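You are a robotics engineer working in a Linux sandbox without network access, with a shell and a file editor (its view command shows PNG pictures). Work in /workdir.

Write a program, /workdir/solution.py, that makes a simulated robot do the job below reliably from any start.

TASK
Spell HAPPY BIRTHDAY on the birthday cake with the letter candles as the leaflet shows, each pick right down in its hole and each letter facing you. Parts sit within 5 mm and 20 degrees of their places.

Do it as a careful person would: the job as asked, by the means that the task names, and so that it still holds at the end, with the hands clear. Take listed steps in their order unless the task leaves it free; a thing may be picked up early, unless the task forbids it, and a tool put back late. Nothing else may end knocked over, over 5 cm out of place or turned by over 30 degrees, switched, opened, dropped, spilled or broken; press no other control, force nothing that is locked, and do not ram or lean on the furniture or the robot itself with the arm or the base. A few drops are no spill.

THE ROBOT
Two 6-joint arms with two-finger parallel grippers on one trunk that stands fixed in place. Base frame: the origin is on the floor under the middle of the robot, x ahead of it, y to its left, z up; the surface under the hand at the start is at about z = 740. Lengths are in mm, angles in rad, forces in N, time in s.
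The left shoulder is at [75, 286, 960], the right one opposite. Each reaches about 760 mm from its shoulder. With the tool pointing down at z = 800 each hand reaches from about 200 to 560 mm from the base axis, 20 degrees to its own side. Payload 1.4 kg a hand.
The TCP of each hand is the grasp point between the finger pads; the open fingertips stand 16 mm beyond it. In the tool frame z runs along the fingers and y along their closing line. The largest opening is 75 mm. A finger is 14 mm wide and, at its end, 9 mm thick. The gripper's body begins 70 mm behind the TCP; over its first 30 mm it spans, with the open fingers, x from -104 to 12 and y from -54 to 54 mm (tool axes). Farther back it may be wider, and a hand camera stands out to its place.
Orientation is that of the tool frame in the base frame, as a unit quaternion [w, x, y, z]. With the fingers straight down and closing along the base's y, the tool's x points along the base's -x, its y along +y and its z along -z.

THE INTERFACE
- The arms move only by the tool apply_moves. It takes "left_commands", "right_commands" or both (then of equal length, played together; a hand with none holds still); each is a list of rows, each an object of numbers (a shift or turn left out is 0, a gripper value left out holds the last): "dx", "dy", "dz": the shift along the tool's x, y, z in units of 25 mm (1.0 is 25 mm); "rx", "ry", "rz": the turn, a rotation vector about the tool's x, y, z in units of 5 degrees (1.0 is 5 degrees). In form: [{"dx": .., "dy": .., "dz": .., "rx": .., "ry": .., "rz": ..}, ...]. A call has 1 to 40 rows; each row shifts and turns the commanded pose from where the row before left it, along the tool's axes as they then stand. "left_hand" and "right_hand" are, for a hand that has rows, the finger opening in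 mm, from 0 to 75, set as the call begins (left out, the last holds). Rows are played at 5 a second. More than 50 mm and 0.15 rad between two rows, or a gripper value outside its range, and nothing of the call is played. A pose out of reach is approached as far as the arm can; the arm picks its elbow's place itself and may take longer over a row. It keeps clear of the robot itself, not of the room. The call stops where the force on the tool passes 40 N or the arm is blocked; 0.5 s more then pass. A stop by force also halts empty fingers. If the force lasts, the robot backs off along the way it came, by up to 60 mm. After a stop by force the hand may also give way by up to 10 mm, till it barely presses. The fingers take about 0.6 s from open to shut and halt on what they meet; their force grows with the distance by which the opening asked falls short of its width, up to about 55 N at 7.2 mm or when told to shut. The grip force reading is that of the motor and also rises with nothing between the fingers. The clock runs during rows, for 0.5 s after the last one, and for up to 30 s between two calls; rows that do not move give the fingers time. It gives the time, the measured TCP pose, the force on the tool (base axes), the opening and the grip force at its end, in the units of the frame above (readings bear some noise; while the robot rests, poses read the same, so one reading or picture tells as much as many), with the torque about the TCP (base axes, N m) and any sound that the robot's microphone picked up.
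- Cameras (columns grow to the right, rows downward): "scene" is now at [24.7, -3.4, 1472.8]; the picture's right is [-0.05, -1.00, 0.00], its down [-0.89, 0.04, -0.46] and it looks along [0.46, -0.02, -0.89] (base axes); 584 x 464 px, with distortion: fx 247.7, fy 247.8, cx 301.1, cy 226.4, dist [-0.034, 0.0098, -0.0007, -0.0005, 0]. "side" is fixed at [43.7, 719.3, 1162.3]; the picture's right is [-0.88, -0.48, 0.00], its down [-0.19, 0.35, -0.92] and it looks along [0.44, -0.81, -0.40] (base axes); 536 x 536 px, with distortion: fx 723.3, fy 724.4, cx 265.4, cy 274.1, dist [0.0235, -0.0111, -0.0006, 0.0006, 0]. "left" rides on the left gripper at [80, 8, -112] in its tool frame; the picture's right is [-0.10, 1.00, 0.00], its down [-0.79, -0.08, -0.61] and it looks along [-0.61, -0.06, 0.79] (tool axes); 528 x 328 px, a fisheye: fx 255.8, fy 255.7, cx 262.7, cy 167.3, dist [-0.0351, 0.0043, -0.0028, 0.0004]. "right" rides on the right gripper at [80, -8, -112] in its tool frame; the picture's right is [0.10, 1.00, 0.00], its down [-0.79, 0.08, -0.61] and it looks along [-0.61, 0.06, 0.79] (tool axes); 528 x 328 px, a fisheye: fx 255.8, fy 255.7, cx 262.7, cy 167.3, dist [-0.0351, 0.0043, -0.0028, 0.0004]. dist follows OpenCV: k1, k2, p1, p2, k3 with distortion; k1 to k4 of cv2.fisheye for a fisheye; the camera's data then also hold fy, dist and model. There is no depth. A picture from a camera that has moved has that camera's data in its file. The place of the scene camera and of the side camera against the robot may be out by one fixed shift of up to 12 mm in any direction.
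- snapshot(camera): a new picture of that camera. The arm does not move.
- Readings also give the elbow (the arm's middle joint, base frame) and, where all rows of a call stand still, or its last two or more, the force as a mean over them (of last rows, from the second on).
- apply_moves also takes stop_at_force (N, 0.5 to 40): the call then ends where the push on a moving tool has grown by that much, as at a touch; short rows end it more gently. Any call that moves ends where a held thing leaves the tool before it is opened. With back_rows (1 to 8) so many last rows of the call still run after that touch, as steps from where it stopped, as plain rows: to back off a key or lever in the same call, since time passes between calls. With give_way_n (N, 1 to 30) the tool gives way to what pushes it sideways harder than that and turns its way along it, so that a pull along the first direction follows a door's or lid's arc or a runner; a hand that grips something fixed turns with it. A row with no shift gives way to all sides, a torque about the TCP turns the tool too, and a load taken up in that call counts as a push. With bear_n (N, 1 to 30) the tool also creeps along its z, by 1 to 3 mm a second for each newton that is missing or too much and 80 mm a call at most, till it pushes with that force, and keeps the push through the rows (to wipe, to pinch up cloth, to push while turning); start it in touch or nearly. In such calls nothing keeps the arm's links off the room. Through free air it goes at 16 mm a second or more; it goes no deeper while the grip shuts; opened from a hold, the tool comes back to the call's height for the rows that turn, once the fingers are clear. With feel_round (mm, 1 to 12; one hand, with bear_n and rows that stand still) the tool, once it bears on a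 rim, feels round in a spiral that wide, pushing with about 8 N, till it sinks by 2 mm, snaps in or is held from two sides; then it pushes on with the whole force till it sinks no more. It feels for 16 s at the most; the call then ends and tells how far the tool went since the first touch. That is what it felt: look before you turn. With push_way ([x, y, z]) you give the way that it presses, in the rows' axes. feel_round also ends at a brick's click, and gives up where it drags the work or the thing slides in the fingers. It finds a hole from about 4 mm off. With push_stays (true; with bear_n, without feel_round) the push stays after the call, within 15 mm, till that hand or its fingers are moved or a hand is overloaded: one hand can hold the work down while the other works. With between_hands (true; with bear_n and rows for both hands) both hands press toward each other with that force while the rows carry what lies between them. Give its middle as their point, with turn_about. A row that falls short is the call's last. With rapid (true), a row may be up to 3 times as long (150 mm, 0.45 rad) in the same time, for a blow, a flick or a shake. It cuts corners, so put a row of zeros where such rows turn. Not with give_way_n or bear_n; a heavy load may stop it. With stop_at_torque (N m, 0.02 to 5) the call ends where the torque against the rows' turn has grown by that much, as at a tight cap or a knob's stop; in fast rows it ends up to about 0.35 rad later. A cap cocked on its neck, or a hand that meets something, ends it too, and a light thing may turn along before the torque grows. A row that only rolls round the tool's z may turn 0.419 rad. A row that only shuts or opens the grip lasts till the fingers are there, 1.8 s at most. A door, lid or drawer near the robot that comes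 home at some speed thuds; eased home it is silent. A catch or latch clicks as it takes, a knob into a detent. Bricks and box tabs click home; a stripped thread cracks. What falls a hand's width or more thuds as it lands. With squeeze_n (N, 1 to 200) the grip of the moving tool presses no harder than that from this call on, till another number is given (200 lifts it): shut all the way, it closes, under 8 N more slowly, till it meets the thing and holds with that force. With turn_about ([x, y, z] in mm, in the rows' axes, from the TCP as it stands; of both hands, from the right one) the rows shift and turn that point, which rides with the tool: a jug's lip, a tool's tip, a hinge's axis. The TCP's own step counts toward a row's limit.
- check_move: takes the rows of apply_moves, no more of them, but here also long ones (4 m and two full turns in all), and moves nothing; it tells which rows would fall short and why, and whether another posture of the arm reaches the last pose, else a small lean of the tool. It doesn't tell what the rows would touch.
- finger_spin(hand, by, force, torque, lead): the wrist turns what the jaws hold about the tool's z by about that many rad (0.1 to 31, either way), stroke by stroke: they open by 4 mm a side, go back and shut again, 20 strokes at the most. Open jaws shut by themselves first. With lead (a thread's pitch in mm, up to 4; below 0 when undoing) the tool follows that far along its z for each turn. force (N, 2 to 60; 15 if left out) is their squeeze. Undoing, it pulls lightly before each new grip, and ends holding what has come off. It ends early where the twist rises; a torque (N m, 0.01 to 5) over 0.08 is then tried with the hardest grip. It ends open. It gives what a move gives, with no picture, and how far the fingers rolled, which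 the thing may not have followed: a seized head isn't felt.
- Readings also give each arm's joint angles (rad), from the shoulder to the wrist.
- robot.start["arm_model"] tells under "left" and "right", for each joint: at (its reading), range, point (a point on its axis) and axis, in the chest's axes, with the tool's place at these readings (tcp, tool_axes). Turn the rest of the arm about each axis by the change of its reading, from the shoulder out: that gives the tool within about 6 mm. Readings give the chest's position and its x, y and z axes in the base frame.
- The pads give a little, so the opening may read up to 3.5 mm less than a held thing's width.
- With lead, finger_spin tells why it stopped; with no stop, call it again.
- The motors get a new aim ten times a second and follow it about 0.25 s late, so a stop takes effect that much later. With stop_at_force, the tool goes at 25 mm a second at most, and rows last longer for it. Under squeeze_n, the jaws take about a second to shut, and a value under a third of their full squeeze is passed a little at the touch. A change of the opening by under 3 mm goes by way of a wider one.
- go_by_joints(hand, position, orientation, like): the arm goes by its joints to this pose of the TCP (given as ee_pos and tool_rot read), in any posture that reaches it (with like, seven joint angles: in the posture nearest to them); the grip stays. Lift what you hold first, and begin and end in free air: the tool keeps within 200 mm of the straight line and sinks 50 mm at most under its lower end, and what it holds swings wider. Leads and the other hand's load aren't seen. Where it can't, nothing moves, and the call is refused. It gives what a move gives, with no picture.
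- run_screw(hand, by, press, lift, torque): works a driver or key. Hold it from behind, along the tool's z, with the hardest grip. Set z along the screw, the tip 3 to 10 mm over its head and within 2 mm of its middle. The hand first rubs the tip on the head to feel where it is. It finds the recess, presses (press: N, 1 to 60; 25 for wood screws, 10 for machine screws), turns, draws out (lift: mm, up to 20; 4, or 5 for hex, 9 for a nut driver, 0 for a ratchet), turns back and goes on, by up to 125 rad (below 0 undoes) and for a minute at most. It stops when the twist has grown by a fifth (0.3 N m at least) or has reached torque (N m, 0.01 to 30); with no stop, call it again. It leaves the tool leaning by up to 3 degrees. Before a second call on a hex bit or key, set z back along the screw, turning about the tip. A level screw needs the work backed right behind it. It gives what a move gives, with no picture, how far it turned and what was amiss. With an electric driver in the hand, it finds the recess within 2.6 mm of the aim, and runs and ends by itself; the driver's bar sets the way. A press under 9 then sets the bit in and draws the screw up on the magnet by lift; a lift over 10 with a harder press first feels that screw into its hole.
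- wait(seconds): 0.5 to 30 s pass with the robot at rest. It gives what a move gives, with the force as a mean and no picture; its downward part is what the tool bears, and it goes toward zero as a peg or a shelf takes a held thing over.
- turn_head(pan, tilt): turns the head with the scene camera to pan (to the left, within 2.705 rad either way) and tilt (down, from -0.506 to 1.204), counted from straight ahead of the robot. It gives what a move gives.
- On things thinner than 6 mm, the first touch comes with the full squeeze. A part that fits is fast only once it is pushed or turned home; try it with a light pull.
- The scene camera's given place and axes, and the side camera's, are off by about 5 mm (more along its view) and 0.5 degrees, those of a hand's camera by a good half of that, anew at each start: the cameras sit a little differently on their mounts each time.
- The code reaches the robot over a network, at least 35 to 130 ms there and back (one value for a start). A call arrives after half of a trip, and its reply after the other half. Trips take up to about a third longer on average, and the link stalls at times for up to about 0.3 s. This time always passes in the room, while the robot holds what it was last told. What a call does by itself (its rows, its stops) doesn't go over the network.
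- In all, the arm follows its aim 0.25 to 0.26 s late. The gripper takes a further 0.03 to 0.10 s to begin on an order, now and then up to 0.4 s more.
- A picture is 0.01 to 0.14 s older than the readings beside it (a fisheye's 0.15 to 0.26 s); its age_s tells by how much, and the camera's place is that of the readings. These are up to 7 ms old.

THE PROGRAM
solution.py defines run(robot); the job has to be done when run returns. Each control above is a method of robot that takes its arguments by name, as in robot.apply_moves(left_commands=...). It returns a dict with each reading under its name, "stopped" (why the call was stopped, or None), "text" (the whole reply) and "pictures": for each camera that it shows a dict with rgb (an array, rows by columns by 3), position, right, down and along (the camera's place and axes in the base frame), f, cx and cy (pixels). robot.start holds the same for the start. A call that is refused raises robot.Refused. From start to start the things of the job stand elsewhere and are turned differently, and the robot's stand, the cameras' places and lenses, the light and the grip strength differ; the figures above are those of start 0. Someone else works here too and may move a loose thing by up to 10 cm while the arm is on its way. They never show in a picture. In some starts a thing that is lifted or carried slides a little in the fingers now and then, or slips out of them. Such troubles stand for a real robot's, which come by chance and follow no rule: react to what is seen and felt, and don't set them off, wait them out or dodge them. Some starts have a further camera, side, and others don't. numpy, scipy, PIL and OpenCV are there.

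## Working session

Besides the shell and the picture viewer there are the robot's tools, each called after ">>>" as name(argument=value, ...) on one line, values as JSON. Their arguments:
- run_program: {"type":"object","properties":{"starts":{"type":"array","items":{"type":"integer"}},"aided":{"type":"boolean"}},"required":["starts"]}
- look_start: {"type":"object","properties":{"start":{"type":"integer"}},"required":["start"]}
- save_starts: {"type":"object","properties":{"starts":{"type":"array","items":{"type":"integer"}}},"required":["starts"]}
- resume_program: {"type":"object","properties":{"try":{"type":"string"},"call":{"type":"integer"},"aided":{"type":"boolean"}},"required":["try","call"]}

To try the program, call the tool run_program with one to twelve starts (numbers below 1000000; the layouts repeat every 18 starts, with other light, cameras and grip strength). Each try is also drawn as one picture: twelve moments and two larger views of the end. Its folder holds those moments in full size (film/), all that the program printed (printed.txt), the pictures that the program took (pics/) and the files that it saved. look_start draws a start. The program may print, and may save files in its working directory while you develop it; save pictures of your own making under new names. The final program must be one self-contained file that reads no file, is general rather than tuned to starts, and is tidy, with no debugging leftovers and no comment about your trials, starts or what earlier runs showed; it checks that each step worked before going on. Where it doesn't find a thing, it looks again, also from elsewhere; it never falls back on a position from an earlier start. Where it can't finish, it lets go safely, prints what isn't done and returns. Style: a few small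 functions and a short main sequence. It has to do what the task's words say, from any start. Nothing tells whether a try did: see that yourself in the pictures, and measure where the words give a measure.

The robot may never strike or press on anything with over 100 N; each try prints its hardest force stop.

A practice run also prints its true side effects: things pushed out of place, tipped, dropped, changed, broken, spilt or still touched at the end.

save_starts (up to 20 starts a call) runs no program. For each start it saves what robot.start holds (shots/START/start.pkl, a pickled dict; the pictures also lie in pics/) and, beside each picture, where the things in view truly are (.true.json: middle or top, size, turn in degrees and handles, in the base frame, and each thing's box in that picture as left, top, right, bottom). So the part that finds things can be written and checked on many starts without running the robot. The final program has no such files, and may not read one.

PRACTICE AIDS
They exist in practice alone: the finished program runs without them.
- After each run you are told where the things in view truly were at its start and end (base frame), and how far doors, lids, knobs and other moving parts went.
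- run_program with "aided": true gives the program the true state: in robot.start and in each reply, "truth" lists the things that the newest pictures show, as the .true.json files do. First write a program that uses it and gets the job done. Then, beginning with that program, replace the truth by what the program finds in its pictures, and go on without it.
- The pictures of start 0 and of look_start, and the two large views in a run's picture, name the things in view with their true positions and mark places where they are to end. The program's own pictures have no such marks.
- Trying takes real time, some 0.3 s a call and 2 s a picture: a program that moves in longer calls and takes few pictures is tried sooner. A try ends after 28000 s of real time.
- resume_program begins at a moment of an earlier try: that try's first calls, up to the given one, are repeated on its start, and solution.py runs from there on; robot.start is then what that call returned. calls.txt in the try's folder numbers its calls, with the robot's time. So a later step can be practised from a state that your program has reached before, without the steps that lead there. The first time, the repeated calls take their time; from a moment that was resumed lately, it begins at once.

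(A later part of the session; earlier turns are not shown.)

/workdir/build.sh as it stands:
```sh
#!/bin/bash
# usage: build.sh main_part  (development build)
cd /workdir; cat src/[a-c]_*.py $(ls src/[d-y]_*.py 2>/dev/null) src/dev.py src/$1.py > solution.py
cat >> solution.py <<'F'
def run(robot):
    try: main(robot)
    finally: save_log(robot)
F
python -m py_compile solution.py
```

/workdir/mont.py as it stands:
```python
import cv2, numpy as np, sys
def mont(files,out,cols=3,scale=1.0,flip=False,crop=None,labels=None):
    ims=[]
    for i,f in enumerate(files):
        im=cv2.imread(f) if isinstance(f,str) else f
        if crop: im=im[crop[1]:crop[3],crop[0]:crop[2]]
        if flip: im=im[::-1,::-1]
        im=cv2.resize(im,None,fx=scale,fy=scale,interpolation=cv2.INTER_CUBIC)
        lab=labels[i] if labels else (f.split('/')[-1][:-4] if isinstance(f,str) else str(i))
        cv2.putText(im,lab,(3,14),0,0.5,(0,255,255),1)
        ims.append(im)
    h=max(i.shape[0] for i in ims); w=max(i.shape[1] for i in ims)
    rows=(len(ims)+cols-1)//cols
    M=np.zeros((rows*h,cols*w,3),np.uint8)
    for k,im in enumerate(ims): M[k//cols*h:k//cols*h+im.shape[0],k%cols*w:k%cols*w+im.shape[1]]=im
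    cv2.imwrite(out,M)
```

>>> run_program(starts=[216,217,218,219,220,221])

```text
start 216: the program ran to its end; ended at 814 s after 579 calls; force stops 0; side effects: none; picture: runs/024_start216/film.png
truly, at the start (base frame, mm): birthday cake middle [384.0, -19.0, 785.0], turned -19.0 degrees; red letter candle middle [383.0, -320.0, 779.0], turned -80.0 degrees; yellow letter candle middle [360.0, 226.0, 779.0], turned -83.0 degrees; blue letter candle middle [424.0, 287.0, 779.0], turned -83.0 degrees; blue letter candle middle [447.0, -280.0, 779.0], turned -80.0 degrees; green letter candle middle [354.0, 278.0, 779.0], turned -83.0 degrees; orange letter candle middle [431.0, 235.0, 779.0], turned -83.0 degrees; purple letter candle middle [401.0, -421.0, 779.0], turned -80.0 degrees; teal letter candle middle [348.0, 330.0, 779.0], turned -83.0 degrees; pink letter candle middle [465.0, -383.0, 779.0], turned -80.0 degrees; red letter candle middle [417.0, 338.0, 779.0], turned -83.0 degrees; brown letter candle middle [374.0, -267.0, 779.0], turned -80.0 degrees; yellow letter candle middle [456.0, -332.0, 779.0], turned -80.0 degrees; green letter candle middle [392.0, -370.0, 779.0], turned -80.0 degrees; dark candle block middle [437.0, -336.0, 755.0], turned -80.0 degrees; pale candle block middle [405.0, 283.0, 755.0], turned -83.0 degrees
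truly, at the end (base frame, mm): birthday cake middle [414.0, -9.0, 785.0], turned -90.0 degrees; red letter candle middle [384.0, -24.0, 807.0], turned -90.0 degrees; yellow letter candle middle [441.0, 18.0, 807.0], turned -89.0 degrees; blue letter candle middle [441.0, -8.0, 807.0], turned -90.0 degrees; blue letter candle middle [440.0, -35.0, 807.0], turned -90.0 degrees; green letter candle middle [441.0, -62.0, 807.0], turned -90.0 degrees; orange letter candle middle [384.0, 84.0, 807.0], turned -90.0 degrees; purple letter candle middle [384.0, 56.0, 807.0], turned -91.0 degrees; teal letter candle middle [384.0, 31.0, 807.0], turned -90.0 degrees; pink letter candle middle [384.0, 4.0, 807.0], turned -90.0 degrees; red letter candle middle [441.0, 44.0, 807.0], turned -90.0 degrees; brown letter candle middle [385.0, -49.0, 807.0], turned -90.0 degrees; yellow letter candle middle [385.0, -76.0, 807.0], turned -90.0 degrees; green letter candle middle [385.0, -103.0, 807.0], turned -91.0 degrees; dark candle block middle [437.0, -336.0, 755.0], turned -80.0 degrees; pale candle block middle [404.0, 283.0, 755.0], turned -83.0 degrees
The cake reads HAPPY BIRTHDAY.

start 217: the program ran to its end; ended at 953 s after 693 calls; force stops 0; side effects: none; picture: runs/024_start217/film.png
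truly, at the start (base frame, mm): birthday cake middle [484.0, -6.0, 785.0], turned 69.0 degrees; red letter candle middle [450.0, -325.0, 779.0], turned -84.0 degrees; yellow letter candle middle [399.0, 274.0, 779.0], turned -106.0 degrees; blue letter candle middle [481.0, 305.0, 779.0], turned -106.0 degrees; blue letter candle middle [518.0, -291.0, 779.0], turned -84.0 degrees; green letter candle middle [413.0, 324.0, 779.0], turned -106.0 degrees; orange letter candle middle [467.0, 254.0, 779.0], turned -106.0 degrees; purple letter candle middle [461.0, -427.0, 779.0], turned -84.0 degrees; teal letter candle middle [428.0, 374.0, 779.0], turned -106.0 degrees; pink letter candle middle [528.0, -394.0, 779.0], turned -84.0 degrees; red letter candle middle [495.0, 355.0, 779.0], turned -106.0 degrees; brown letter candle middle [446.0, -272.0, 779.0], turned -84.0 degrees; yellow letter candle middle [522.0, -343.0, 779.0], turned -84.0 degrees; green letter candle middle [456.0, -376.0, 779.0], turned -84.0 degrees; pale candle block middle [462.0, 309.0, 755.0], turned -106.0 degrees; dark candle block middle [503.0, -345.0, 755.0], turned -84.0 degrees
truly, at the end (base frame, mm): birthday cake middle [382.0, -7.0, 785.0], turned -88.0 degrees; red letter candle middle [353.0, -23.0, 807.0], turned -88.0 degrees; yellow letter candle middle [408.0, 21.0, 807.0], turned -88.0 degrees; blue letter candle middle [409.0, -5.0, 807.0], turned -88.0 degrees; blue letter candle middle [410.0, -32.0, 807.0], turned -88.0 degrees; green letter candle middle [410.0, -60.0, 807.0], turned -88.0 degrees; orange letter candle middle [348.0, 85.0, 807.0], turned -88.0 degrees; purple letter candle middle [349.0, 58.0, 807.0], turned -88.0 degrees; teal letter candle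 middle [351.0, 31.0, 807.0], turned -88.0 degrees; pink letter candle middle [352.0, 4.0, 807.0], turned -87.0 degrees; red letter candle middle [407.0, 46.0, 807.0], turned -88.0 degrees; brown letter candle middle [354.0, -47.0, 807.0], turned -88.0 degrees; yellow letter candle middle [355.0, -76.0, 807.0], turned -87.0 degrees; green letter candle middle [356.0, -100.0, 807.0], turned -88.0 degrees; pale candle block middle [462.0, 309.0, 755.0], turned -106.0 degrees; dark candle block middle [503.0, -345.0, 755.0], turned -84.0 degrees
The cake reads HAPPY BIRTHDAY.

start 218: the program ran to its end; ended at 1258 s after 866 calls; force stops 0; side effects: none; picture: runs/024_start218/film.png
truly, at the start (base frame, mm): birthday cake middle [471.0, 18.0, 785.0], turned 79.0 degrees; red letter candle middle [505.0, -304.0, 779.0], turned -88.0 degrees; yellow letter candle middle [452.0, 281.0, 779.0], turned -81.0 degrees; blue letter candle middle [514.0, 343.0, 779.0], turned -81.0 degrees; blue letter candle middle [574.0, -274.0, 779.0], turned -88.0 degrees; green letter candle middle [444.0, 332.0, 779.0], turned -81.0 degrees; orange letter candle middle [523.0, 292.0, 779.0], turned -81.0 degrees; purple letter candle middle [509.0, -407.0, 779.0], turned -88.0 degrees; teal letter candle middle [437.0, 384.0, 779.0], turned -81.0 degrees; pink letter candle middle [578.0, -378.0, 779.0], turned -88.0 degrees; red letter candle middle [505.0, 394.0, 779.0], turned -81.0 degrees; brown letter candle middle [503.0, -251.0, 779.0], turned -88.0 degrees; yellow letter candle middle [576.0, -326.0, 779.0], turned -88.0 degrees; green letter candle middle [507.0, -355.0, 779.0], turned -88.0 degrees; pale candle block middle [494.0, 339.0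, 755.0], turned -81.0 degrees; dark candle block middle [556.0, -327.0, 755.0], turned -88.0 degrees
truly, at the end (base frame, mm): birthday cake middle [398.0, -5.0, 785.0], turned -93.0 degrees; red letter candle middle [368.0, -18.0, 807.0], turned -57.0 degrees; yellow letter candle middle [425.0, 21.0, 807.0], turned -92.0 degrees; blue letter candle middle [425.0, -5.0, 807.0], turned -93.0 degrees; blue letter candle middle [423.0, -32.0, 807.0], turned -92.0 degrees; green letter candle middle [423.0, -59.0, 807.0], turned -93.0 degrees; orange letter candle middle [372.0, 90.0, 807.0], turned -93.0 degrees; purple letter candle middle [371.0, 63.0, 807.0], turned -92.0 degrees; teal letter candle middle [370.0, 37.0, 807.0], turned -93.0 degrees; pink letter candle middle [369.0, 9.0, 807.0], turned -92.0 degrees; red letter candle middle [426.0, 48.0, 807.0], turned -93.0 degrees; brown letter candle middle [366.0, -42.0, 807.0], turned -92.0 degrees; yellow letter candle middle [365.0, -71.0, 807.0], turned -92.0 degrees; green letter candle middle [364.0, -95.0, 807.0], turned -93.0 degrees; pale candle block middle [495.0, 340.0, 755.0], turned -81.0 degrees; dark candle block middle [530.0, -323.0, 755.0], turned -84.0 degrees
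The cake reads HAPPY BIRTHDAY.

start 219: the program ran to its end; ended at 836 s after 593 calls; force stops 0; side effects: none; picture: runs/024_start219/film.png
truly, at the start (base frame, mm): birthday cake middle [451.0, -30.0, 785.0], turned -25.0 degrees; red letter candle middle [408.0, -295.0, 779.0], turned -98.0 degrees; yellow letter candle middle [448.0, 214.0, 779.0], turned -60.0 degrees; blue letter candle middle [483.0, 294.0, 779.0], turned -60.0 degrees; blue letter candle middle [482.0, -277.0, 779.0], turned -98.0 degrees; green letter candle middle [422.0, 259.0, 779.0], turned -60.0 degrees; orange letter candle middle [510.0, 250.0, 779.0], turned -60.0 degrees; purple letter candle middle [394.0, -396.0, 779.0], turned -98.0 degrees; teal letter candle middle [396.0, 304.0, 779.0], turned -60.0 degrees; pink letter candle middle [467.0, -380.0, 779.0], turned -98.0 degrees; red letter candle middle [456.0, 339.0, 779.0], turned -60.0 degrees; brown letter candle middle [417.0, -242.0, 779.0], turned -98.0 degrees; yellow letter candle middle [474.0, -329.0, 779.0], turned -98.0 degrees; green letter candle middle [401.0, -345.0, 779.0], turned -98.0 degrees; dark candle block middle [455.0, -327.0, 755.0], turned -98.0 degrees; pale candle block middle [466.0, 284.0, 755.0], turned -60.0 degrees
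truly, at the end (base frame, mm): birthday cake middle [391.0, -15.0, 785.0], turned -88.0 degrees; red letter candle middle [362.0, -30.0, 807.0], turned -88.0 degrees; yellow letter candle middle [418.0, 14.0, 807.0], turned -88.0 degrees; blue letter candle middle [418.0, -13.0, 807.0], turned -88.0 degrees; blue letter candle middle [419.0, -39.0, 807.0], turned -88.0 degrees; green letter candle middle [420.0, -66.0, 807.0], turned -88.0 degrees; orange letter candle middle [358.0, 78.0, 807.0], turned -88.0 degrees; purple letter candle middle [359.0, 51.0, 807.0], turned -89.0 degrees; teal letter candle middle [360.0, 25.0, 807.0], turned -88.0 degrees; pink letter candle middle [361.0, -2.0, 807.0], turned -88.0 degrees; red letter candle middle [416.0, 40.0, 807.0], turned -88.0 degrees; brown letter candle middle [363.0, -55.0, 807.0], turned -88.0 degrees; yellow letter candle middle [364.0, -81.0, 807.0], turned -87.0 degrees; green letter candle middle [365.0, -108.0, 807.0], turned -89.0 degrees; dark candle block middle [455.0, -327.0, 755.0], turned -98.0 degrees; pale candle block middle [466.0, 284.0, 755.0], turned -60.0 degrees
The cake reads HAPPY BIRTHDAY.

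start 220: the program ran to its end; ended at 1009 s after 769 calls; force stops 0; side effects: none; picture: runs/024_start220/film.png
truly, at the start (base frame, mm): birthday cake middle [443.0, -52.0, 785.0], turned 72.0 degrees; red letter candle middle [412.0, -319.0, 779.0], turned -84.0 degrees; yellow letter candle middle [391.0, 206.0, 779.0], turned -92.0 degrees; blue letter candle middle [463.0, 255.0, 779.0], turned -92.0 degrees; blue letter candle middle [479.0, -284.0, 779.0], turned -84.0 degrees; green letter candle middle [393.0, 258.0, 779.0], turned -92.0 degrees; orange letter candle middle [462.0, 203.0, 779.0], turned -92.0 degrees; purple letter candle middle [423.0, -421.0, 779.0], turned -84.0 degrees; teal letter candle middle [395.0, 310.0, 779.0], turned -92.0 degrees; pink letter candle middle [490.0, -388.0, 779.0], turned -84.0 degrees; red letter candle middle [465.0, 307.0, 779.0], turned -92.0 degrees; brown letter candle middle [407.0, -266.0, 779.0], turned -84.0 degrees; yellow letter candle middle [484.0, -336.0, 779.0], turned -84.0 degrees; green letter candle middle [418.0, -370.0, 779.0], turned -84.0 degrees; dark candle block middle [465.0, -339.0, 755.0], turned -84.0 degrees; pale candle block middle [443.0, 255.0, 755.0], turned -92.0 degrees
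truly, at the end (base frame, mm): birthday cake middle [400.0, -35.0, 785.0], turned -88.0 degrees; red letter candle middle [370.0, -50.0, 807.0], turned -88.0 degrees; yellow letter candle middle [426.0, -7.0, 807.0], turned -89.0 degrees; blue letter candle middle [426.0, -33.0, 807.0], turned -89.0 degrees; blue letter candle middle [427.0, -60.0, 807.0], turned -88.0 degrees; green letter candle middle [429.0, -86.0, 807.0], turned -88.0 degrees; orange letter candle middle [367.0, 58.0, 807.0], turned -88.0 degrees; purple letter candle middle [369.0, 31.0, 807.0], turned -88.0 degrees; teal letter candle middle [369.0, 5.0, 807.0], turned -89.0 degrees; pink letter candle middle [370.0, -22.0, 807.0], turned -88.0 degrees; red letter candle middle [425.0, 19.0, 807.0], turned -89.0 degrees; brown letter candle middle [371.0, -75.0, 807.0], turned -88.0 degrees; yellow letter candle middle [373.0, -101.0, 807.0], turned -87.0 degrees; green letter candle middle [372.0, -128.0, 807.0], turned -88.0 degrees; dark candle block middle [464.0, -339.0, 755.0], turned -84.0 degrees; pale candle block middle [444.0, 255.0, 755.0], turned -92.0 degrees
The cake reads HAPPY BIRTHDAY.

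start 221: the program ran to its end; ended at 978 s after 643 calls; force stops 0; side effects: none; picture: runs/024_start221/film.png
truly, at the start (base frame, mm): birthday cake middle [472.0, 40.0, 785.0], turned 173.0 degrees; red letter candle middle [530.0, -263.0, 779.0], turned -87.0 degrees; yellow letter candle middle [371.0, 267.0, 779.0], turned -107.0 degrees; blue letter candle middle [454.0, 297.0, 779.0], turned -107.0 degrees; blue letter candle middle [599.0, -231.0, 779.0], turned -87.0 degrees; green letter candle middle [386.0, 317.0, 779.0], turned -107.0 degrees; orange letter candle middle [439.0, 247.0, 779.0], turned -107.0 degrees; purple letter candle middle [536.0, -365.0, 779.0], turned -87.0 degrees; teal letter candle middle [401.0, 367.0, 779.0], turned -107.0 degrees; pink letter candle middle [605.0, -335.0, 779.0], turned -87.0 degrees; red letter candle middle [468.0, 347.0, 779.0], turned -107.0 degrees; brown letter candle middle [528.0, -209.0, 779.0], turned -87.0 degrees; yellow letter candle middle [602.0, -283.0, 779.0], turned -87.0 degrees; green letter candle middle [533.0, -313.0, 779.0], turned -87.0 degrees; pale candle block middle [434.0, 302.0, 755.0], turned -107.0 degrees; dark candle block middle [582.0, -285.0, 755.0], turned -87.0 degrees
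truly, at the end (base frame, mm): birthday cake middle [420.0, 15.0, 785.0], turned -88.0 degrees; red letter candle middle [390.0, 0.0, 807.0], turned -88.0 degrees; yellow letter candle middle [446.0, 43.0, 807.0], turned -88.0 degrees; blue letter candle middle [447.0, 16.0, 807.0], turned -89.0 degrees; blue letter candle middle [447.0, -10.0, 807.0], turned -88.0 degrees; green letter candle middle [449.0, -38.0, 807.0], turned -88.0 degrees; orange letter candle middle [387.0, 106.0, 807.0], turned -88.0 degrees; purple letter candle middle [388.0, 81.0, 807.0], turned -89.0 degrees; teal letter candle middle [389.0, 54.0, 807.0], turned -88.0 degrees; pink letter candle middle [390.0, 26.0, 807.0], turned -88.0 degrees; red letter candle middle [445.0, 69.0, 807.0], turned -88.0 degrees; brown letter candle middle [391.0, -25.0, 807.0], turned -88.0 degrees; yellow letter candle middle [392.0, -52.0, 807.0], turned -88.0 degrees; green letter candle middle [393.0, -78.0, 807.0], turned -89.0 degrees; pale candle block middle [434.0, 302.0, 755.0], turned -106.0 degrees; dark candle block middle [558.0, -283.0, 755.0], turned -83.0 degrees
The cake reads HAPPY BIRTHDAY.
```

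View /workdir/runs/024_start218/film.png

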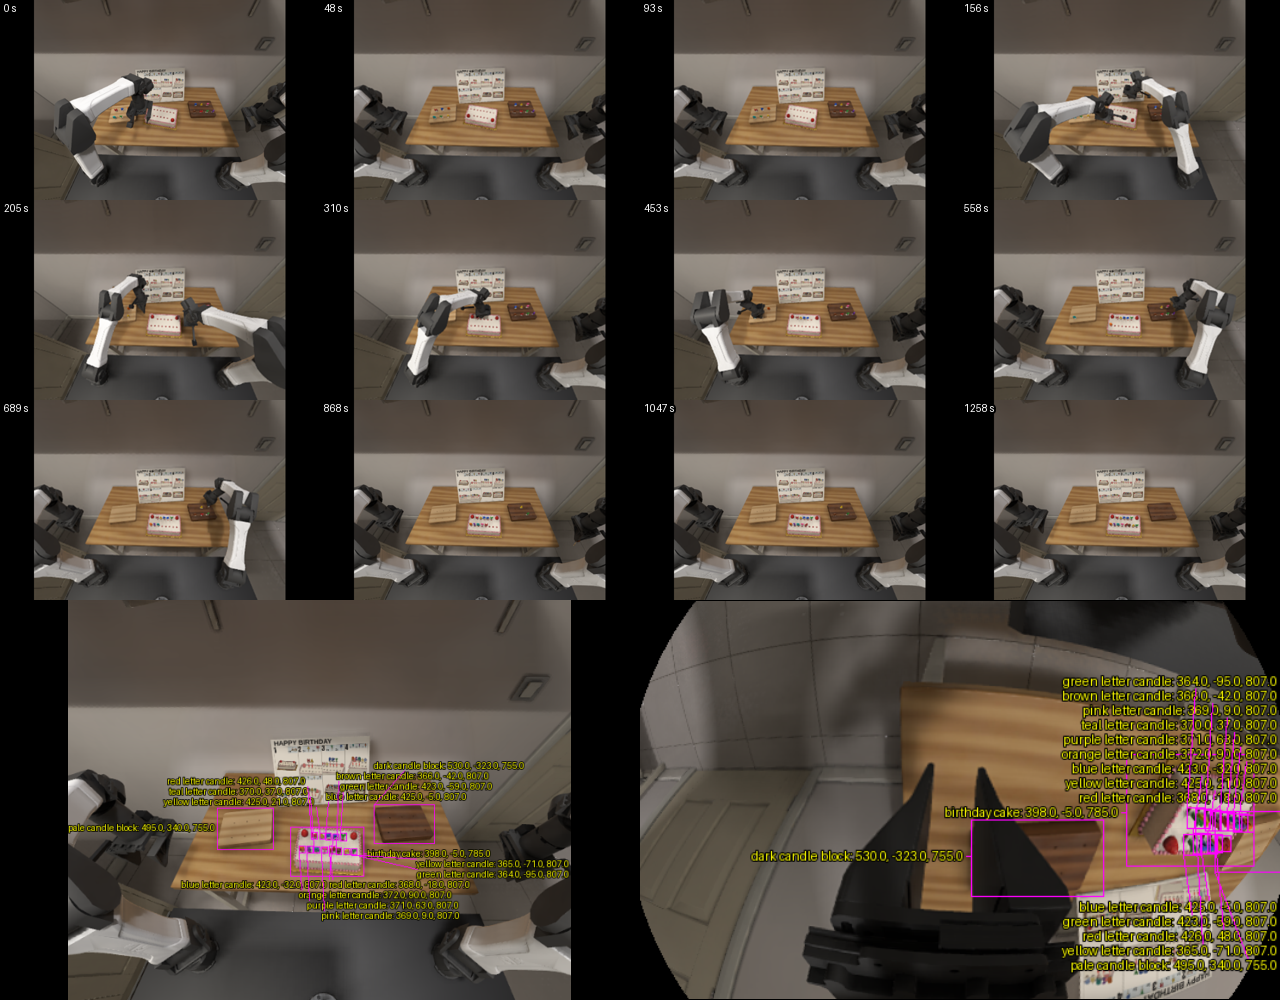

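```bash
cd /workdir && cp solution.py final_v4.py; ls runs/024_start218 runs/024_start218/pics | head -20; ls runs/024_start218/pics | wc -l; cat final.py an38.py show3.py
```

```text
runs/024_start218:
calls.txt
film
film.png
pics
printed.txt
solution.py

runs/024_start218/pics:
000_left.json
000_left.png
000_right.json
000_right.png
000_scene.json
000_scene.png
000_side.json
000_side.png
002_scene.json
002_scene.png
007_left.json
294
from off import *
import numpy as np
g=loadall(); globals().update({k:v for k,v in g.items() if k[0]!='_'})
for run in sorted(os.path.basename(d) for d in glob.glob('runs/'+sys.argv[1]+'*')):
    st,S,L=getlog(run); e=S[-1]
    if not e['truth']: continue
    ck=[t for t in e['truth'] if 'birthday' in t['name']]
    if not ck: continue
    tc=flat(*ck[0]['centre'][:2],ck[0]['yaw']); out=[]
    for h,l in enumerate(WORDS):
        ts=[t for t in e['truth'] if COLOUR[l]+' letter' in t['name'] and np.linalg.norm(carry(inv(tc),t['centre'])[:2]-HOLES[h][:2])<5]
        out.append(f"{l}{wrap(ts[0]['yaw']-ck[0]['yaw']):+.0f}"+('' if ts[0]['centre'][2]==807 else f"z{ts[0]['centre'][2]}") if ts else l+'??')
    print(run,ck[0]['yaw'],*out)
# candles disturbed while standing in their block / cake: print yaw changes
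from off import *
import numpy as np
for run in sorted(os.path.basename(d) for p in sys.argv[1:] for d in glob.glob('runs/'+p+'*')):
    st,S,L=getlog(run); last={}; out=[]
    for k,e in enumerate(S):
        T=e['truth'] or []
        bl={t['name'][:4]:t for t in T if 'block' in t['name']}
        for t in T:
            if 'letter' in t['name'] and t['centre'][2]<783:
                b=bl.get('pale' if t['centre'][1]>0 else 'dark')
                if b is None: continue
                key=(t['name'].split()[0],t['centre'][1]>0); rel=(t['yaw']-b['yaw']+180)%360-180
                if abs((rel-last.get(key,(0,))[0]+180)%360-180)>12: out.append(f"{key[0]} {last.get(key,(0,0,''))[0]:.0f}->{rel:.0f} t{last.get(key,(0,0,''))[1]:.0f}-{e['t']:.0f} {e['tag']}")
                last[key]=(rel,e['t'],e['tag'])
    if out: print(run,out)
# usage: show3.py cols scale x0 y0 x1 y1 RUN:tagregex:letterregex[:first:last] ...
import sys,re
from off import *
a=sys.argv[1:7]; ims=[];lab=[]
for spec in sys.argv[7:]:
    p=spec.split(':'); st,S,L=getlog(p[0])
    E=[(k,e) for k,e in enumerate(S) if re.fullmatch(p[1],e['tag']) and re.fullmatch(p[2],e['info'].get('letter','')+str(e['info'].get('hole',''))) and (e['cam']!='scene')!=('scene' in p[1])]
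    if len(p)>3: E=E[int(p[3]):int(p[4])]
    for k,e in E:
        im=e['pic']['rgb'][:,:,::-1]; im=im[int(a[3]):int(a[5]),int(a[2]):int(a[4])]
        ims.append((im if e['cam']=='scene' else im[::-1,::-1]).copy()); lab.append(f"{p[0][9:]}/{k} {e['tag']} {e['info'].get('letter','')}")
mont(ims,'v/a.png',cols=int(a[0]),scale=float(a[1]),labels=lab)
```

```bash
cd /workdir && sed -n '1,3p' runs/024_start218/calls.txt | cut -c1-200; grep -n -i "scene" runs/024_start218/calls.txt | cut -c1-70 | tr '\n' ';' ; ls runs/024_start218/pics/*.png | sed 's/.*\///; s/.png//' | tr '\n' ' '
```

```text
1 4.3 s apply_moves
2 4.4 s snapshot
3 5.6 s check_move
000_left 000_right 000_scene 000_side 002_scene 007_left 012_left 017_left 022_left 026_left 031_left 036_left 039_scene 044_right 049_right 054_right 058_right 063_right 068_right 073_right 076_scene 079_scene 084_right 089_right 093_right 110_scene 119_scene 121_scene 130_scene 135_scene 137_scene 145_scene 149_left 154_left 160_left 168_left 171_left 188_left 192_left 197_left 202_left 211_left 214_left 229_left 233_left 238_left 245_left 253_left 256_left 272_left 278_right 282_right 286_right 295_right 298_right 314_right 319_left 323_left 330_left 338_left 341_left 357_left 361_left 365_left 372_left 379_left 382_left 398_left 403_right 407_right 412_right 420_right 423_right 439_right 444_left 448_left 455_left 464_left 467_left 482_left 487_right 491_right 496_right 505_right 508_right 523_right 527_right 532_right 535_right 543_right 546_right 562_right 566_right 570_right 574_right 582_right 585_right 595_right 600_right 609_right 614_right 623_right 629_right 638_right 642_scene 645_right 648_right 657_right 662_right 671_right 676_right 686_right 691_right 700_right 704_scene 707_right 710_right 719_right 724_right 733_right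 738_right 748_right 753_right 762_right 780_scene 784_left 789_right 794_left 800_right 804_right 808_right 817_right 820_right 834_right 838_right 842_right 849_right 857_right 860_right 875_right 879_right 883_right 889_right 896_right 899_right 915_right 920_left 
```

```bash
cd /workdir && ./build.sh exp9 && python - <<'P'
import cv2, numpy as np
ids=[566,570,574,582,585,595,600,609,614,645,648,657]
ims=[cv2.putText(cv2.imread(f'runs/024_start218/pics/{i:03d}_right.png')[::-1,::-1].copy(),str(i),(5,20),0,0.7,(0,255,255),2) for i in ids]
cv2.imwrite('v/a.png',np.vstack([np.hstack(ims[i:i+3]) for i in range(0,12,3)]))
P
```

```text
(no output)
```

View /workdir/v/a.png

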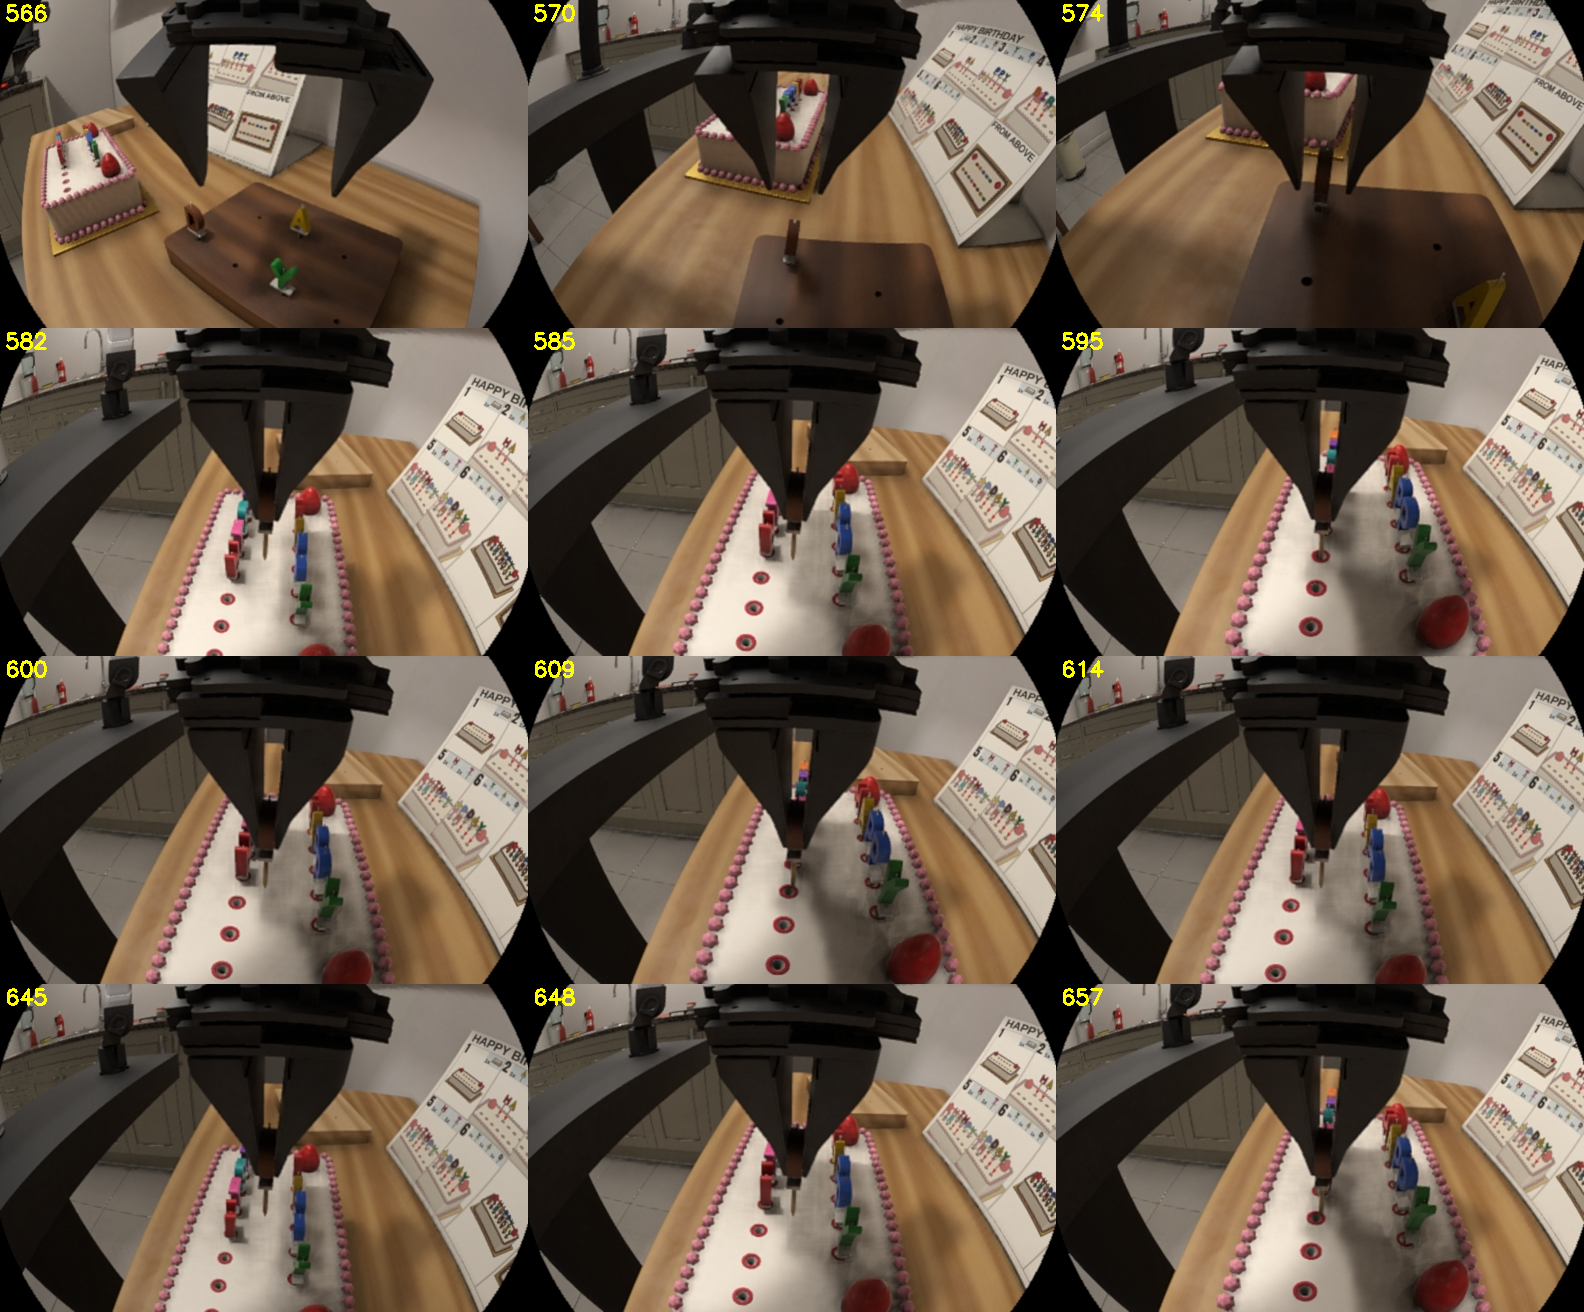

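>>> run_program(starts=[218], aided=true)

```text
start 218: the program ran to its end; ended at 994 s after 670 calls; force stops 0; side effects: none; picture: runs/025_start218/film.png
truly, at the start (base frame, mm): birthday cake middle [471.0, 18.0, 785.0], turned 79.0 degrees; red letter candle middle [505.0, -304.0, 779.0], turned -88.0 degrees; yellow letter candle middle [452.0, 281.0, 779.0], turned -81.0 degrees; blue letter candle middle [514.0, 343.0, 779.0], turned -81.0 degrees; blue letter candle middle [574.0, -274.0, 779.0], turned -88.0 degrees; green letter candle middle [444.0, 332.0, 779.0], turned -81.0 degrees; orange letter candle middle [523.0, 292.0, 779.0], turned -81.0 degrees; purple letter candle middle [509.0, -407.0, 779.0], turned -88.0 degrees; teal letter candle middle [437.0, 384.0, 779.0], turned -81.0 degrees; pink letter candle middle [578.0, -378.0, 779.0], turned -88.0 degrees; red letter candle middle [505.0, 394.0, 779.0], turned -81.0 degrees; brown letter candle middle [503.0, -251.0, 779.0], turned -88.0 degrees; yellow letter candle middle [576.0, -326.0, 779.0], turned -88.0 degrees; green letter candle middle [507.0, -355.0, 779.0], turned -88.0 degrees; pale candle block middle [494.0, 339.0, 755.0], turned -81.0 degrees; dark candle block middle [556.0, -327.0, 755.0], turned -88.0 degrees
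truly, at the end (base frame, mm): birthday cake middle [399.0, -5.0, 785.0], turned -92.0 degrees; red letter candle middle [369.0, -18.0, 807.0], turned -91.0 degrees; yellow letter candle middle [426.0, 22.0, 807.0], turned -93.0 degrees; blue letter candle middle [426.0, -5.0, 807.0], turned -93.0 degrees; blue letter candle middle [425.0, -31.0, 807.0], turned -88.0 degrees; green letter candle middle [423.0, -58.0, 807.0], turned -93.0 degrees; orange letter candle middle [373.0, 90.0, 807.0], turned -92.0 degrees; purple letter candle middle [372.0, 64.0, 807.0], turned -92.0 degrees; teal letter candle middle [371.0, 37.0, 807.0], turned -93.0 degrees; pink letter candle middle [370.0, 11.0, 807.0], turned -92.0 degrees; red letter candle middle [427.0, 48.0, 807.0], turned -93.0 degrees; brown letter candle middle [367.0, -42.0, 807.0], turned -92.0 degrees; yellow letter candle middle [366.0, -69.0, 807.0], turned -92.0 degrees; green letter candle middle [365.0, -95.0, 807.0], turned -91.0 degrees; pale candle block middle [494.0, 340.0, 755.0], turned -81.0 degrees; dark candle block middle [529.0, -322.0, 755.0], turned -84.0 degrees
The cake reads HAPPY BIRTHDAY.
```

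```bash
cd /workdir && grep -nE "MISS|TROUBLE|=====" runs/025_start218/dev.txt | cut -c1-150; sed -n '/===== 9 /,/===== 11 /p' runs/025_start218/dev.txt | cut -c1-220; cat off.py; cat runs/024_start218/pics/595_right.json | head -c 900
```

```text
4:===== 0 H 98.5
34:===== 1 A 268.0
45:MISS 3.475411247628044 ([427.0, 17.0, 829.0], -93.0, 1)
51:===== 2 P 334.7
63:===== 3 P 387.8
75:===== 4 Y 446.1
87:===== 5 B 504.9
99:===== 6 I 556.3
111:===== 7 R 617.5
123:===== 8 T 676.0
135:===== 9 H 734.8
147:===== 10 D 788.3
158:MISS -4.9078031207540995 ([369.0, -43.0, 827.0], -92.0, 3)
163:MISS 0.40773195790919864 ([370.0, -37.0, 829.0], -92.0, 3)
169:===== 11 A 869.9
181:===== 12 Y 922.4
===== 9 H 734.8
standing [ 482.8 -296.4  749.8] -87 ([475.0, -303.0, 779.0], -89.0, 3)
grip 0 20 checks 0
fit above [ 482.9 -296.3  749.6] -87 0.81
fit at [ 482.6 -296.3  748.2] -87 0.8
check 0.52 0.53
rings 2 [-1.1 -0.4 -0.3] [-0.  0.  0.]
aisle tip [ 0.  -0.1  1.3] w 7.0 ([391.0, -14.0, 847.0], -92.0, 2)
rings 3 [0.1 0.2 0.4] [0. 0. 0.]
lower [-0.2  1.2  1.8] [ -0.4  -1.1 -15.7] [ -0.1  -0.9 -20.6] [ -0.7  -1.2 -21.2] lag [-0.8  0.9 18.4]
seated 9 0.55
placed ([369.0, -17.0, 807.0], -92.0, 2)
===== 10 D 788.3
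standing [ 477.7 -243.4  748.5] -81 ([471.0, -250.0, 779.0], -84.0, 3)
grip 0 20 checks 0
fit above [ 478.3 -241.3  746.8] -81 0.62
fit at [ 477.1 -239.7  745. ] -81 0.48
check 0.64 0.64
rings 2 [-0.9 -0.1 -0.1] [-0.   0.  -0.1]
aisle tip [ 0.  -0.2  1. ] w 7.4 ([390.0, -43.0, 850.0], -92.0, 3)
rings 3 [-0.1  0.7  0.6] [0.  0.  0.1]
lower [0.8 1.  9.1] [-0.2  0.2  5.1] [-0.4  0.   1.8] [-0.3  0.1 -4. ] lag [ 0.5  2.  15.5]
rings 3 [ 1.6 -0.5  2.4] [-0.   0.1  0. ]
MISS -4.9078031207540995 ([369.0, -43.0, 827.0], -92.0, 3)
aisle tip [ 0.   0.  -0.3] w 7.4 ([387.0, -40.0, 847.0], -92.0, 4)
rings 3 [ 0.9 -0.4 -0.1] [-0.  -0.  -0.1]
lower [0.4 0.7 7.7] [-0.1  0.2  4.1] [0.2 0.6 0.7] [ 2.5  2.6 -0.9] lag [ 4.2  2.9 18.7]
rings 3 [-0.4  0.6  1.1] [0.  0.  0.1]
MISS 0.40773195790919864 ([370.0, -37.0, 829.0], -92.0, 3)
aisle tip [ 0.   0.  -0.1] w 7.4 ([387.0, -39.0, 847.0], -92.0, 4)
rings 3 [-0.2  0.7  0.4] [0. 0. 0.]
lower [-0.1  0.1  4.7] [0.6 0.7 1.5] [  0.7  -0.4 -13.2] [  0.3  -0.7 -14.9] lag [ 0.4  1.1 14.7]
seated 10 0.35
placed ([367.0, -42.0, 807.0], -92.0, 3)
===== 11 A 869.9
import pickle,glob,sys,os,time
from mont import mont
def load(*parts):
    g={}
    src=''.join(open('/workdir/src/'+p+'.py').read() for p in parts)+open('/workdir/src/dev.py').read().replace('open("dev.txt", "w")','__import__("sys").stdout')
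    open('/tmp/_off.py','w').write(src)
    exec(compile(src,'/tmp/_off.py','exec'),g); return g
def getlog(run):
    import cv2
    st,L=pickle.load(open(f'/workdir/runs/{run}/log.pkl','rb'))
    S=[]
    for l in L:
        if l[0]=='snap':
            p=dict(l[2]); p['rgb']=cv2.imdecode(p['png'],1)
            S.append(dict(cam=l[1],pic=p,arms=l[3],truth=l[4],tag=l[5],t=l[6],info=l[7]))
    return st,S,L
def whites(S,g):
    import numpy as np
    W={}
    for h in('left','right'):
        w=[]
        for e in S:
            if e['cam']==h and 'white' in e['arms'].get(h,{}) and e['tag']!='calib': W[h]=e['arms'][h]['white']; break
            if e['cam']==h and e['tag'] in('calib','cake','') and len(w)<5:
                v=g['View'](e['pic']); px=v.log[100:170,200:330].reshape(-1,3); b=px.sum(1); px=px[(b>np.percentile(b,50))]; px=np.median(px,0); w.append(px-px[1])
        else: W[h]=np.exp(np.median(w,0)).astype(np.float32) if w else g['WHITE']
    return W
def mkview(e,W,g):
    a=e['arms'][e['cam']]; v=g['View'](e['pic']); v.camera=a['tool']@a['eye']; v.white=W[e['cam']]; return v
def loadall():
    import os
    g=load(*[f[:-3] for f in sorted(os.listdir('/workdir/src')) if f[1]=='_' and f[0]!='z']); g['dbg']=lambda *a:None; return g
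{"position": [370.9, -165.8, 922.0], "right": [-0.9994, -0.0338, 0.0115], "down": [-0.0078, 0.518, 0.8553], "along": [-0.0349, 0.8547, -0.518], "f": 255.8, "cx": 262.7, "cy": 167.3, "fy": 255.7, "dist": [-0.0351, 0.0043, -0.0028, 0.0004], "model": "fisheye", "age_s": 0.201}
```

```bash
cd /workdir && python - <<'P'
import cv2, numpy as np
ids=[585,595,609,623,638,657,671,686,700,719,733,748,762,780]
ids=[585,595,609,623,638,657,671,686,700,719,733,748]
ims=[cv2.putText(cv2.resize(cv2.imread(f'runs/024_start218/pics/{i:03d}_right.png')[::-1,::-1][130:270,215:315].copy(),None,fx=3,fy=3,interpolation=cv2.INTER_CUBIC),str(i),(5,20),0,0.7,(0,255,255),2) for i in ids]
cv2.imwrite('v/a.png',np.vstack([np.hstack(ims[i:i+6]) for i in range(0,12,6)]))
P
```

```text
(no output)
```

View /workdir/v/a.png

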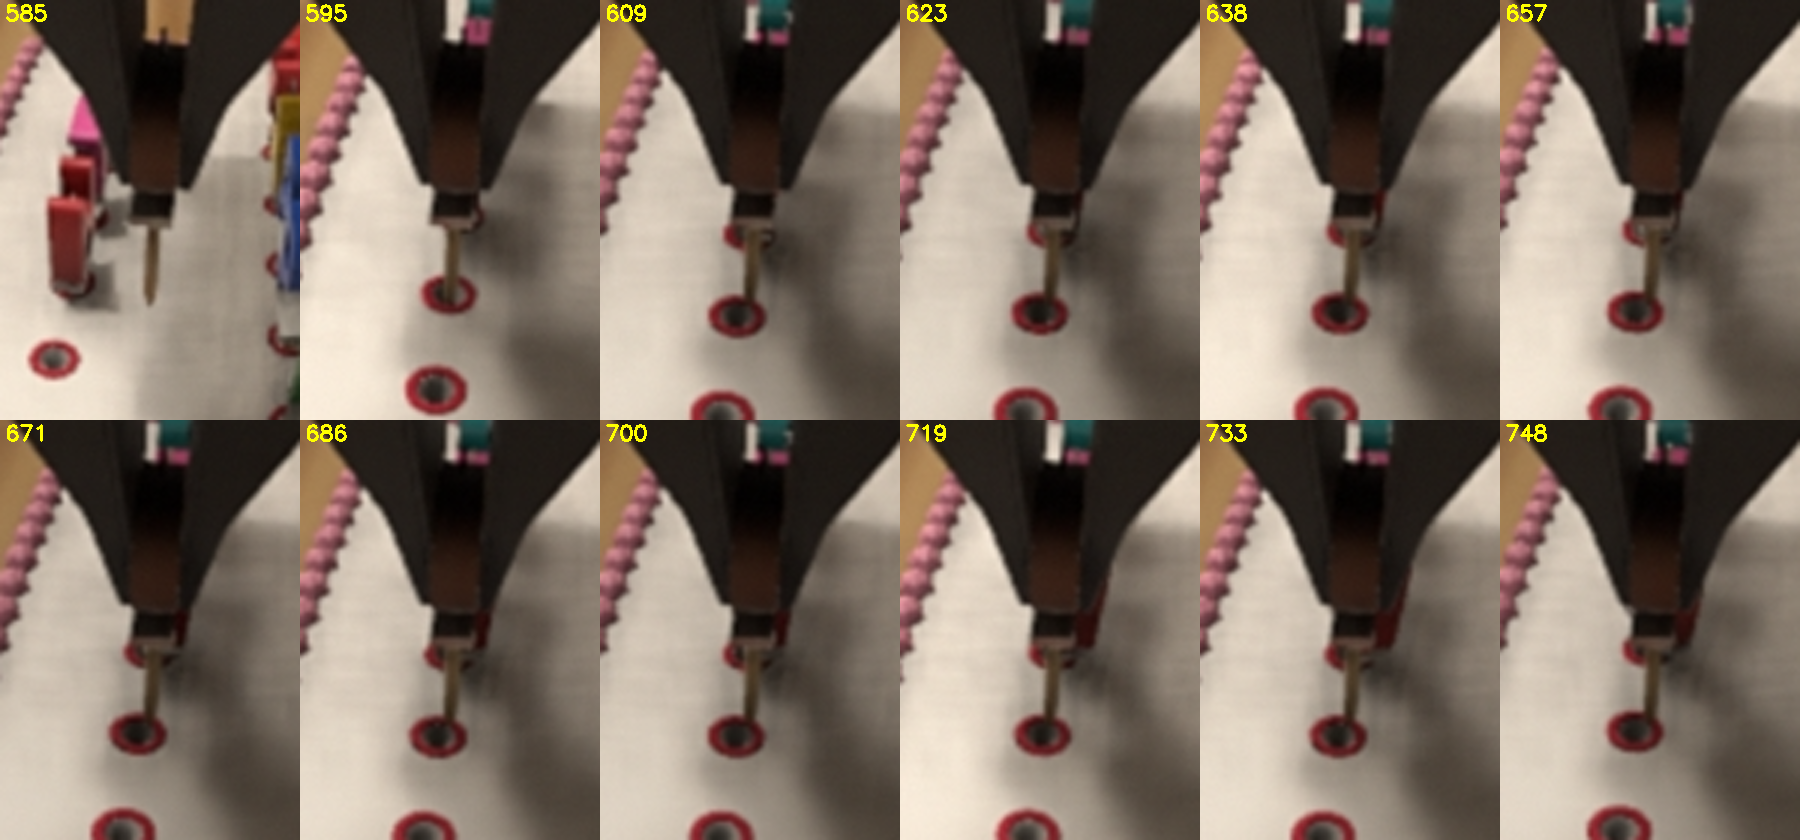

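```bash
cd /workdir && cat an19.py; ls runs | tr '\n' ' '
```

```text
from off import *
import numpy as np
g=loadall(); globals().update({k:v for k,v in g.items() if k[0]!='_'})
for run in sorted(os.path.basename(d) for d in glob.glob('runs/'+sys.argv[1]+'*')):
    st,S,L=getlog(run); rows=[]
    for e in S:
        if e['tag']=='station' and e['truth'] and e['cam']!='scene':
            a=e['arms'][e['cam']]; i=e['info']; c=a['tool']@i['held']
            ck=[t for t in e['truth'] if 'birthday' in t['name']]
            ts=[t for t in e['truth'] if COLOUR[i['letter']]+' letter' in t['name']]
            if not ck or not ts: rows.append((i['letter']+str(i['hole']),None)); continue
            tc=flat(*ck[0]['centre'][:2],ck[0]['yaw']); t=max(ts,key=lambda t:t['centre'][2])
            true=carry(inv(tc),t['centre']); mod=carry(inv(i['cake'])@c,[0,0,29.5])
            rows.append((i['letter']+str(i['hole']),true-mod,t['tilt']))
    print(run,' '.join(f"{r[0]}:{r[1][0]:.0f},{r[1][2]:.0f},t{r[2]}" if r[1] is not None else r[0]+':?' for r in rows))
002_start1 003_start12 004_start2 005_start2 006_start0 006_start13 006_start16 006_start7 007_start16 008_start16 009_start10 009_start2 009_start6 010_start16 011_start0 011_start1 011_start12 011_start3 011_start4 011_start5 012_start20 012_start23 012_start24 012_start25 012_start26 012_start27 012_start28 012_start29 013_start13 013_start17 013_start6 014_start6 015_start6 016_start14 017_start15 018_start31 018_start35 018_start41 018_start42 018_start44 018_start46 019_start24 019_start35 019_start41 019_start46 019_start48 019_start50 019_start51 020_start34 020_start38 020_start45 020_start47 020_start49 020_start51 020_start60 020_start62 021_start101 021_start102 021_start103 021_start104 021_start105 021_start106 021_start34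 021_start78 022_start34 022_start48 023_start34 023_start48 024_start216 024_start217 024_start218 024_start219 024_start220 024_start221 025_start218 
```

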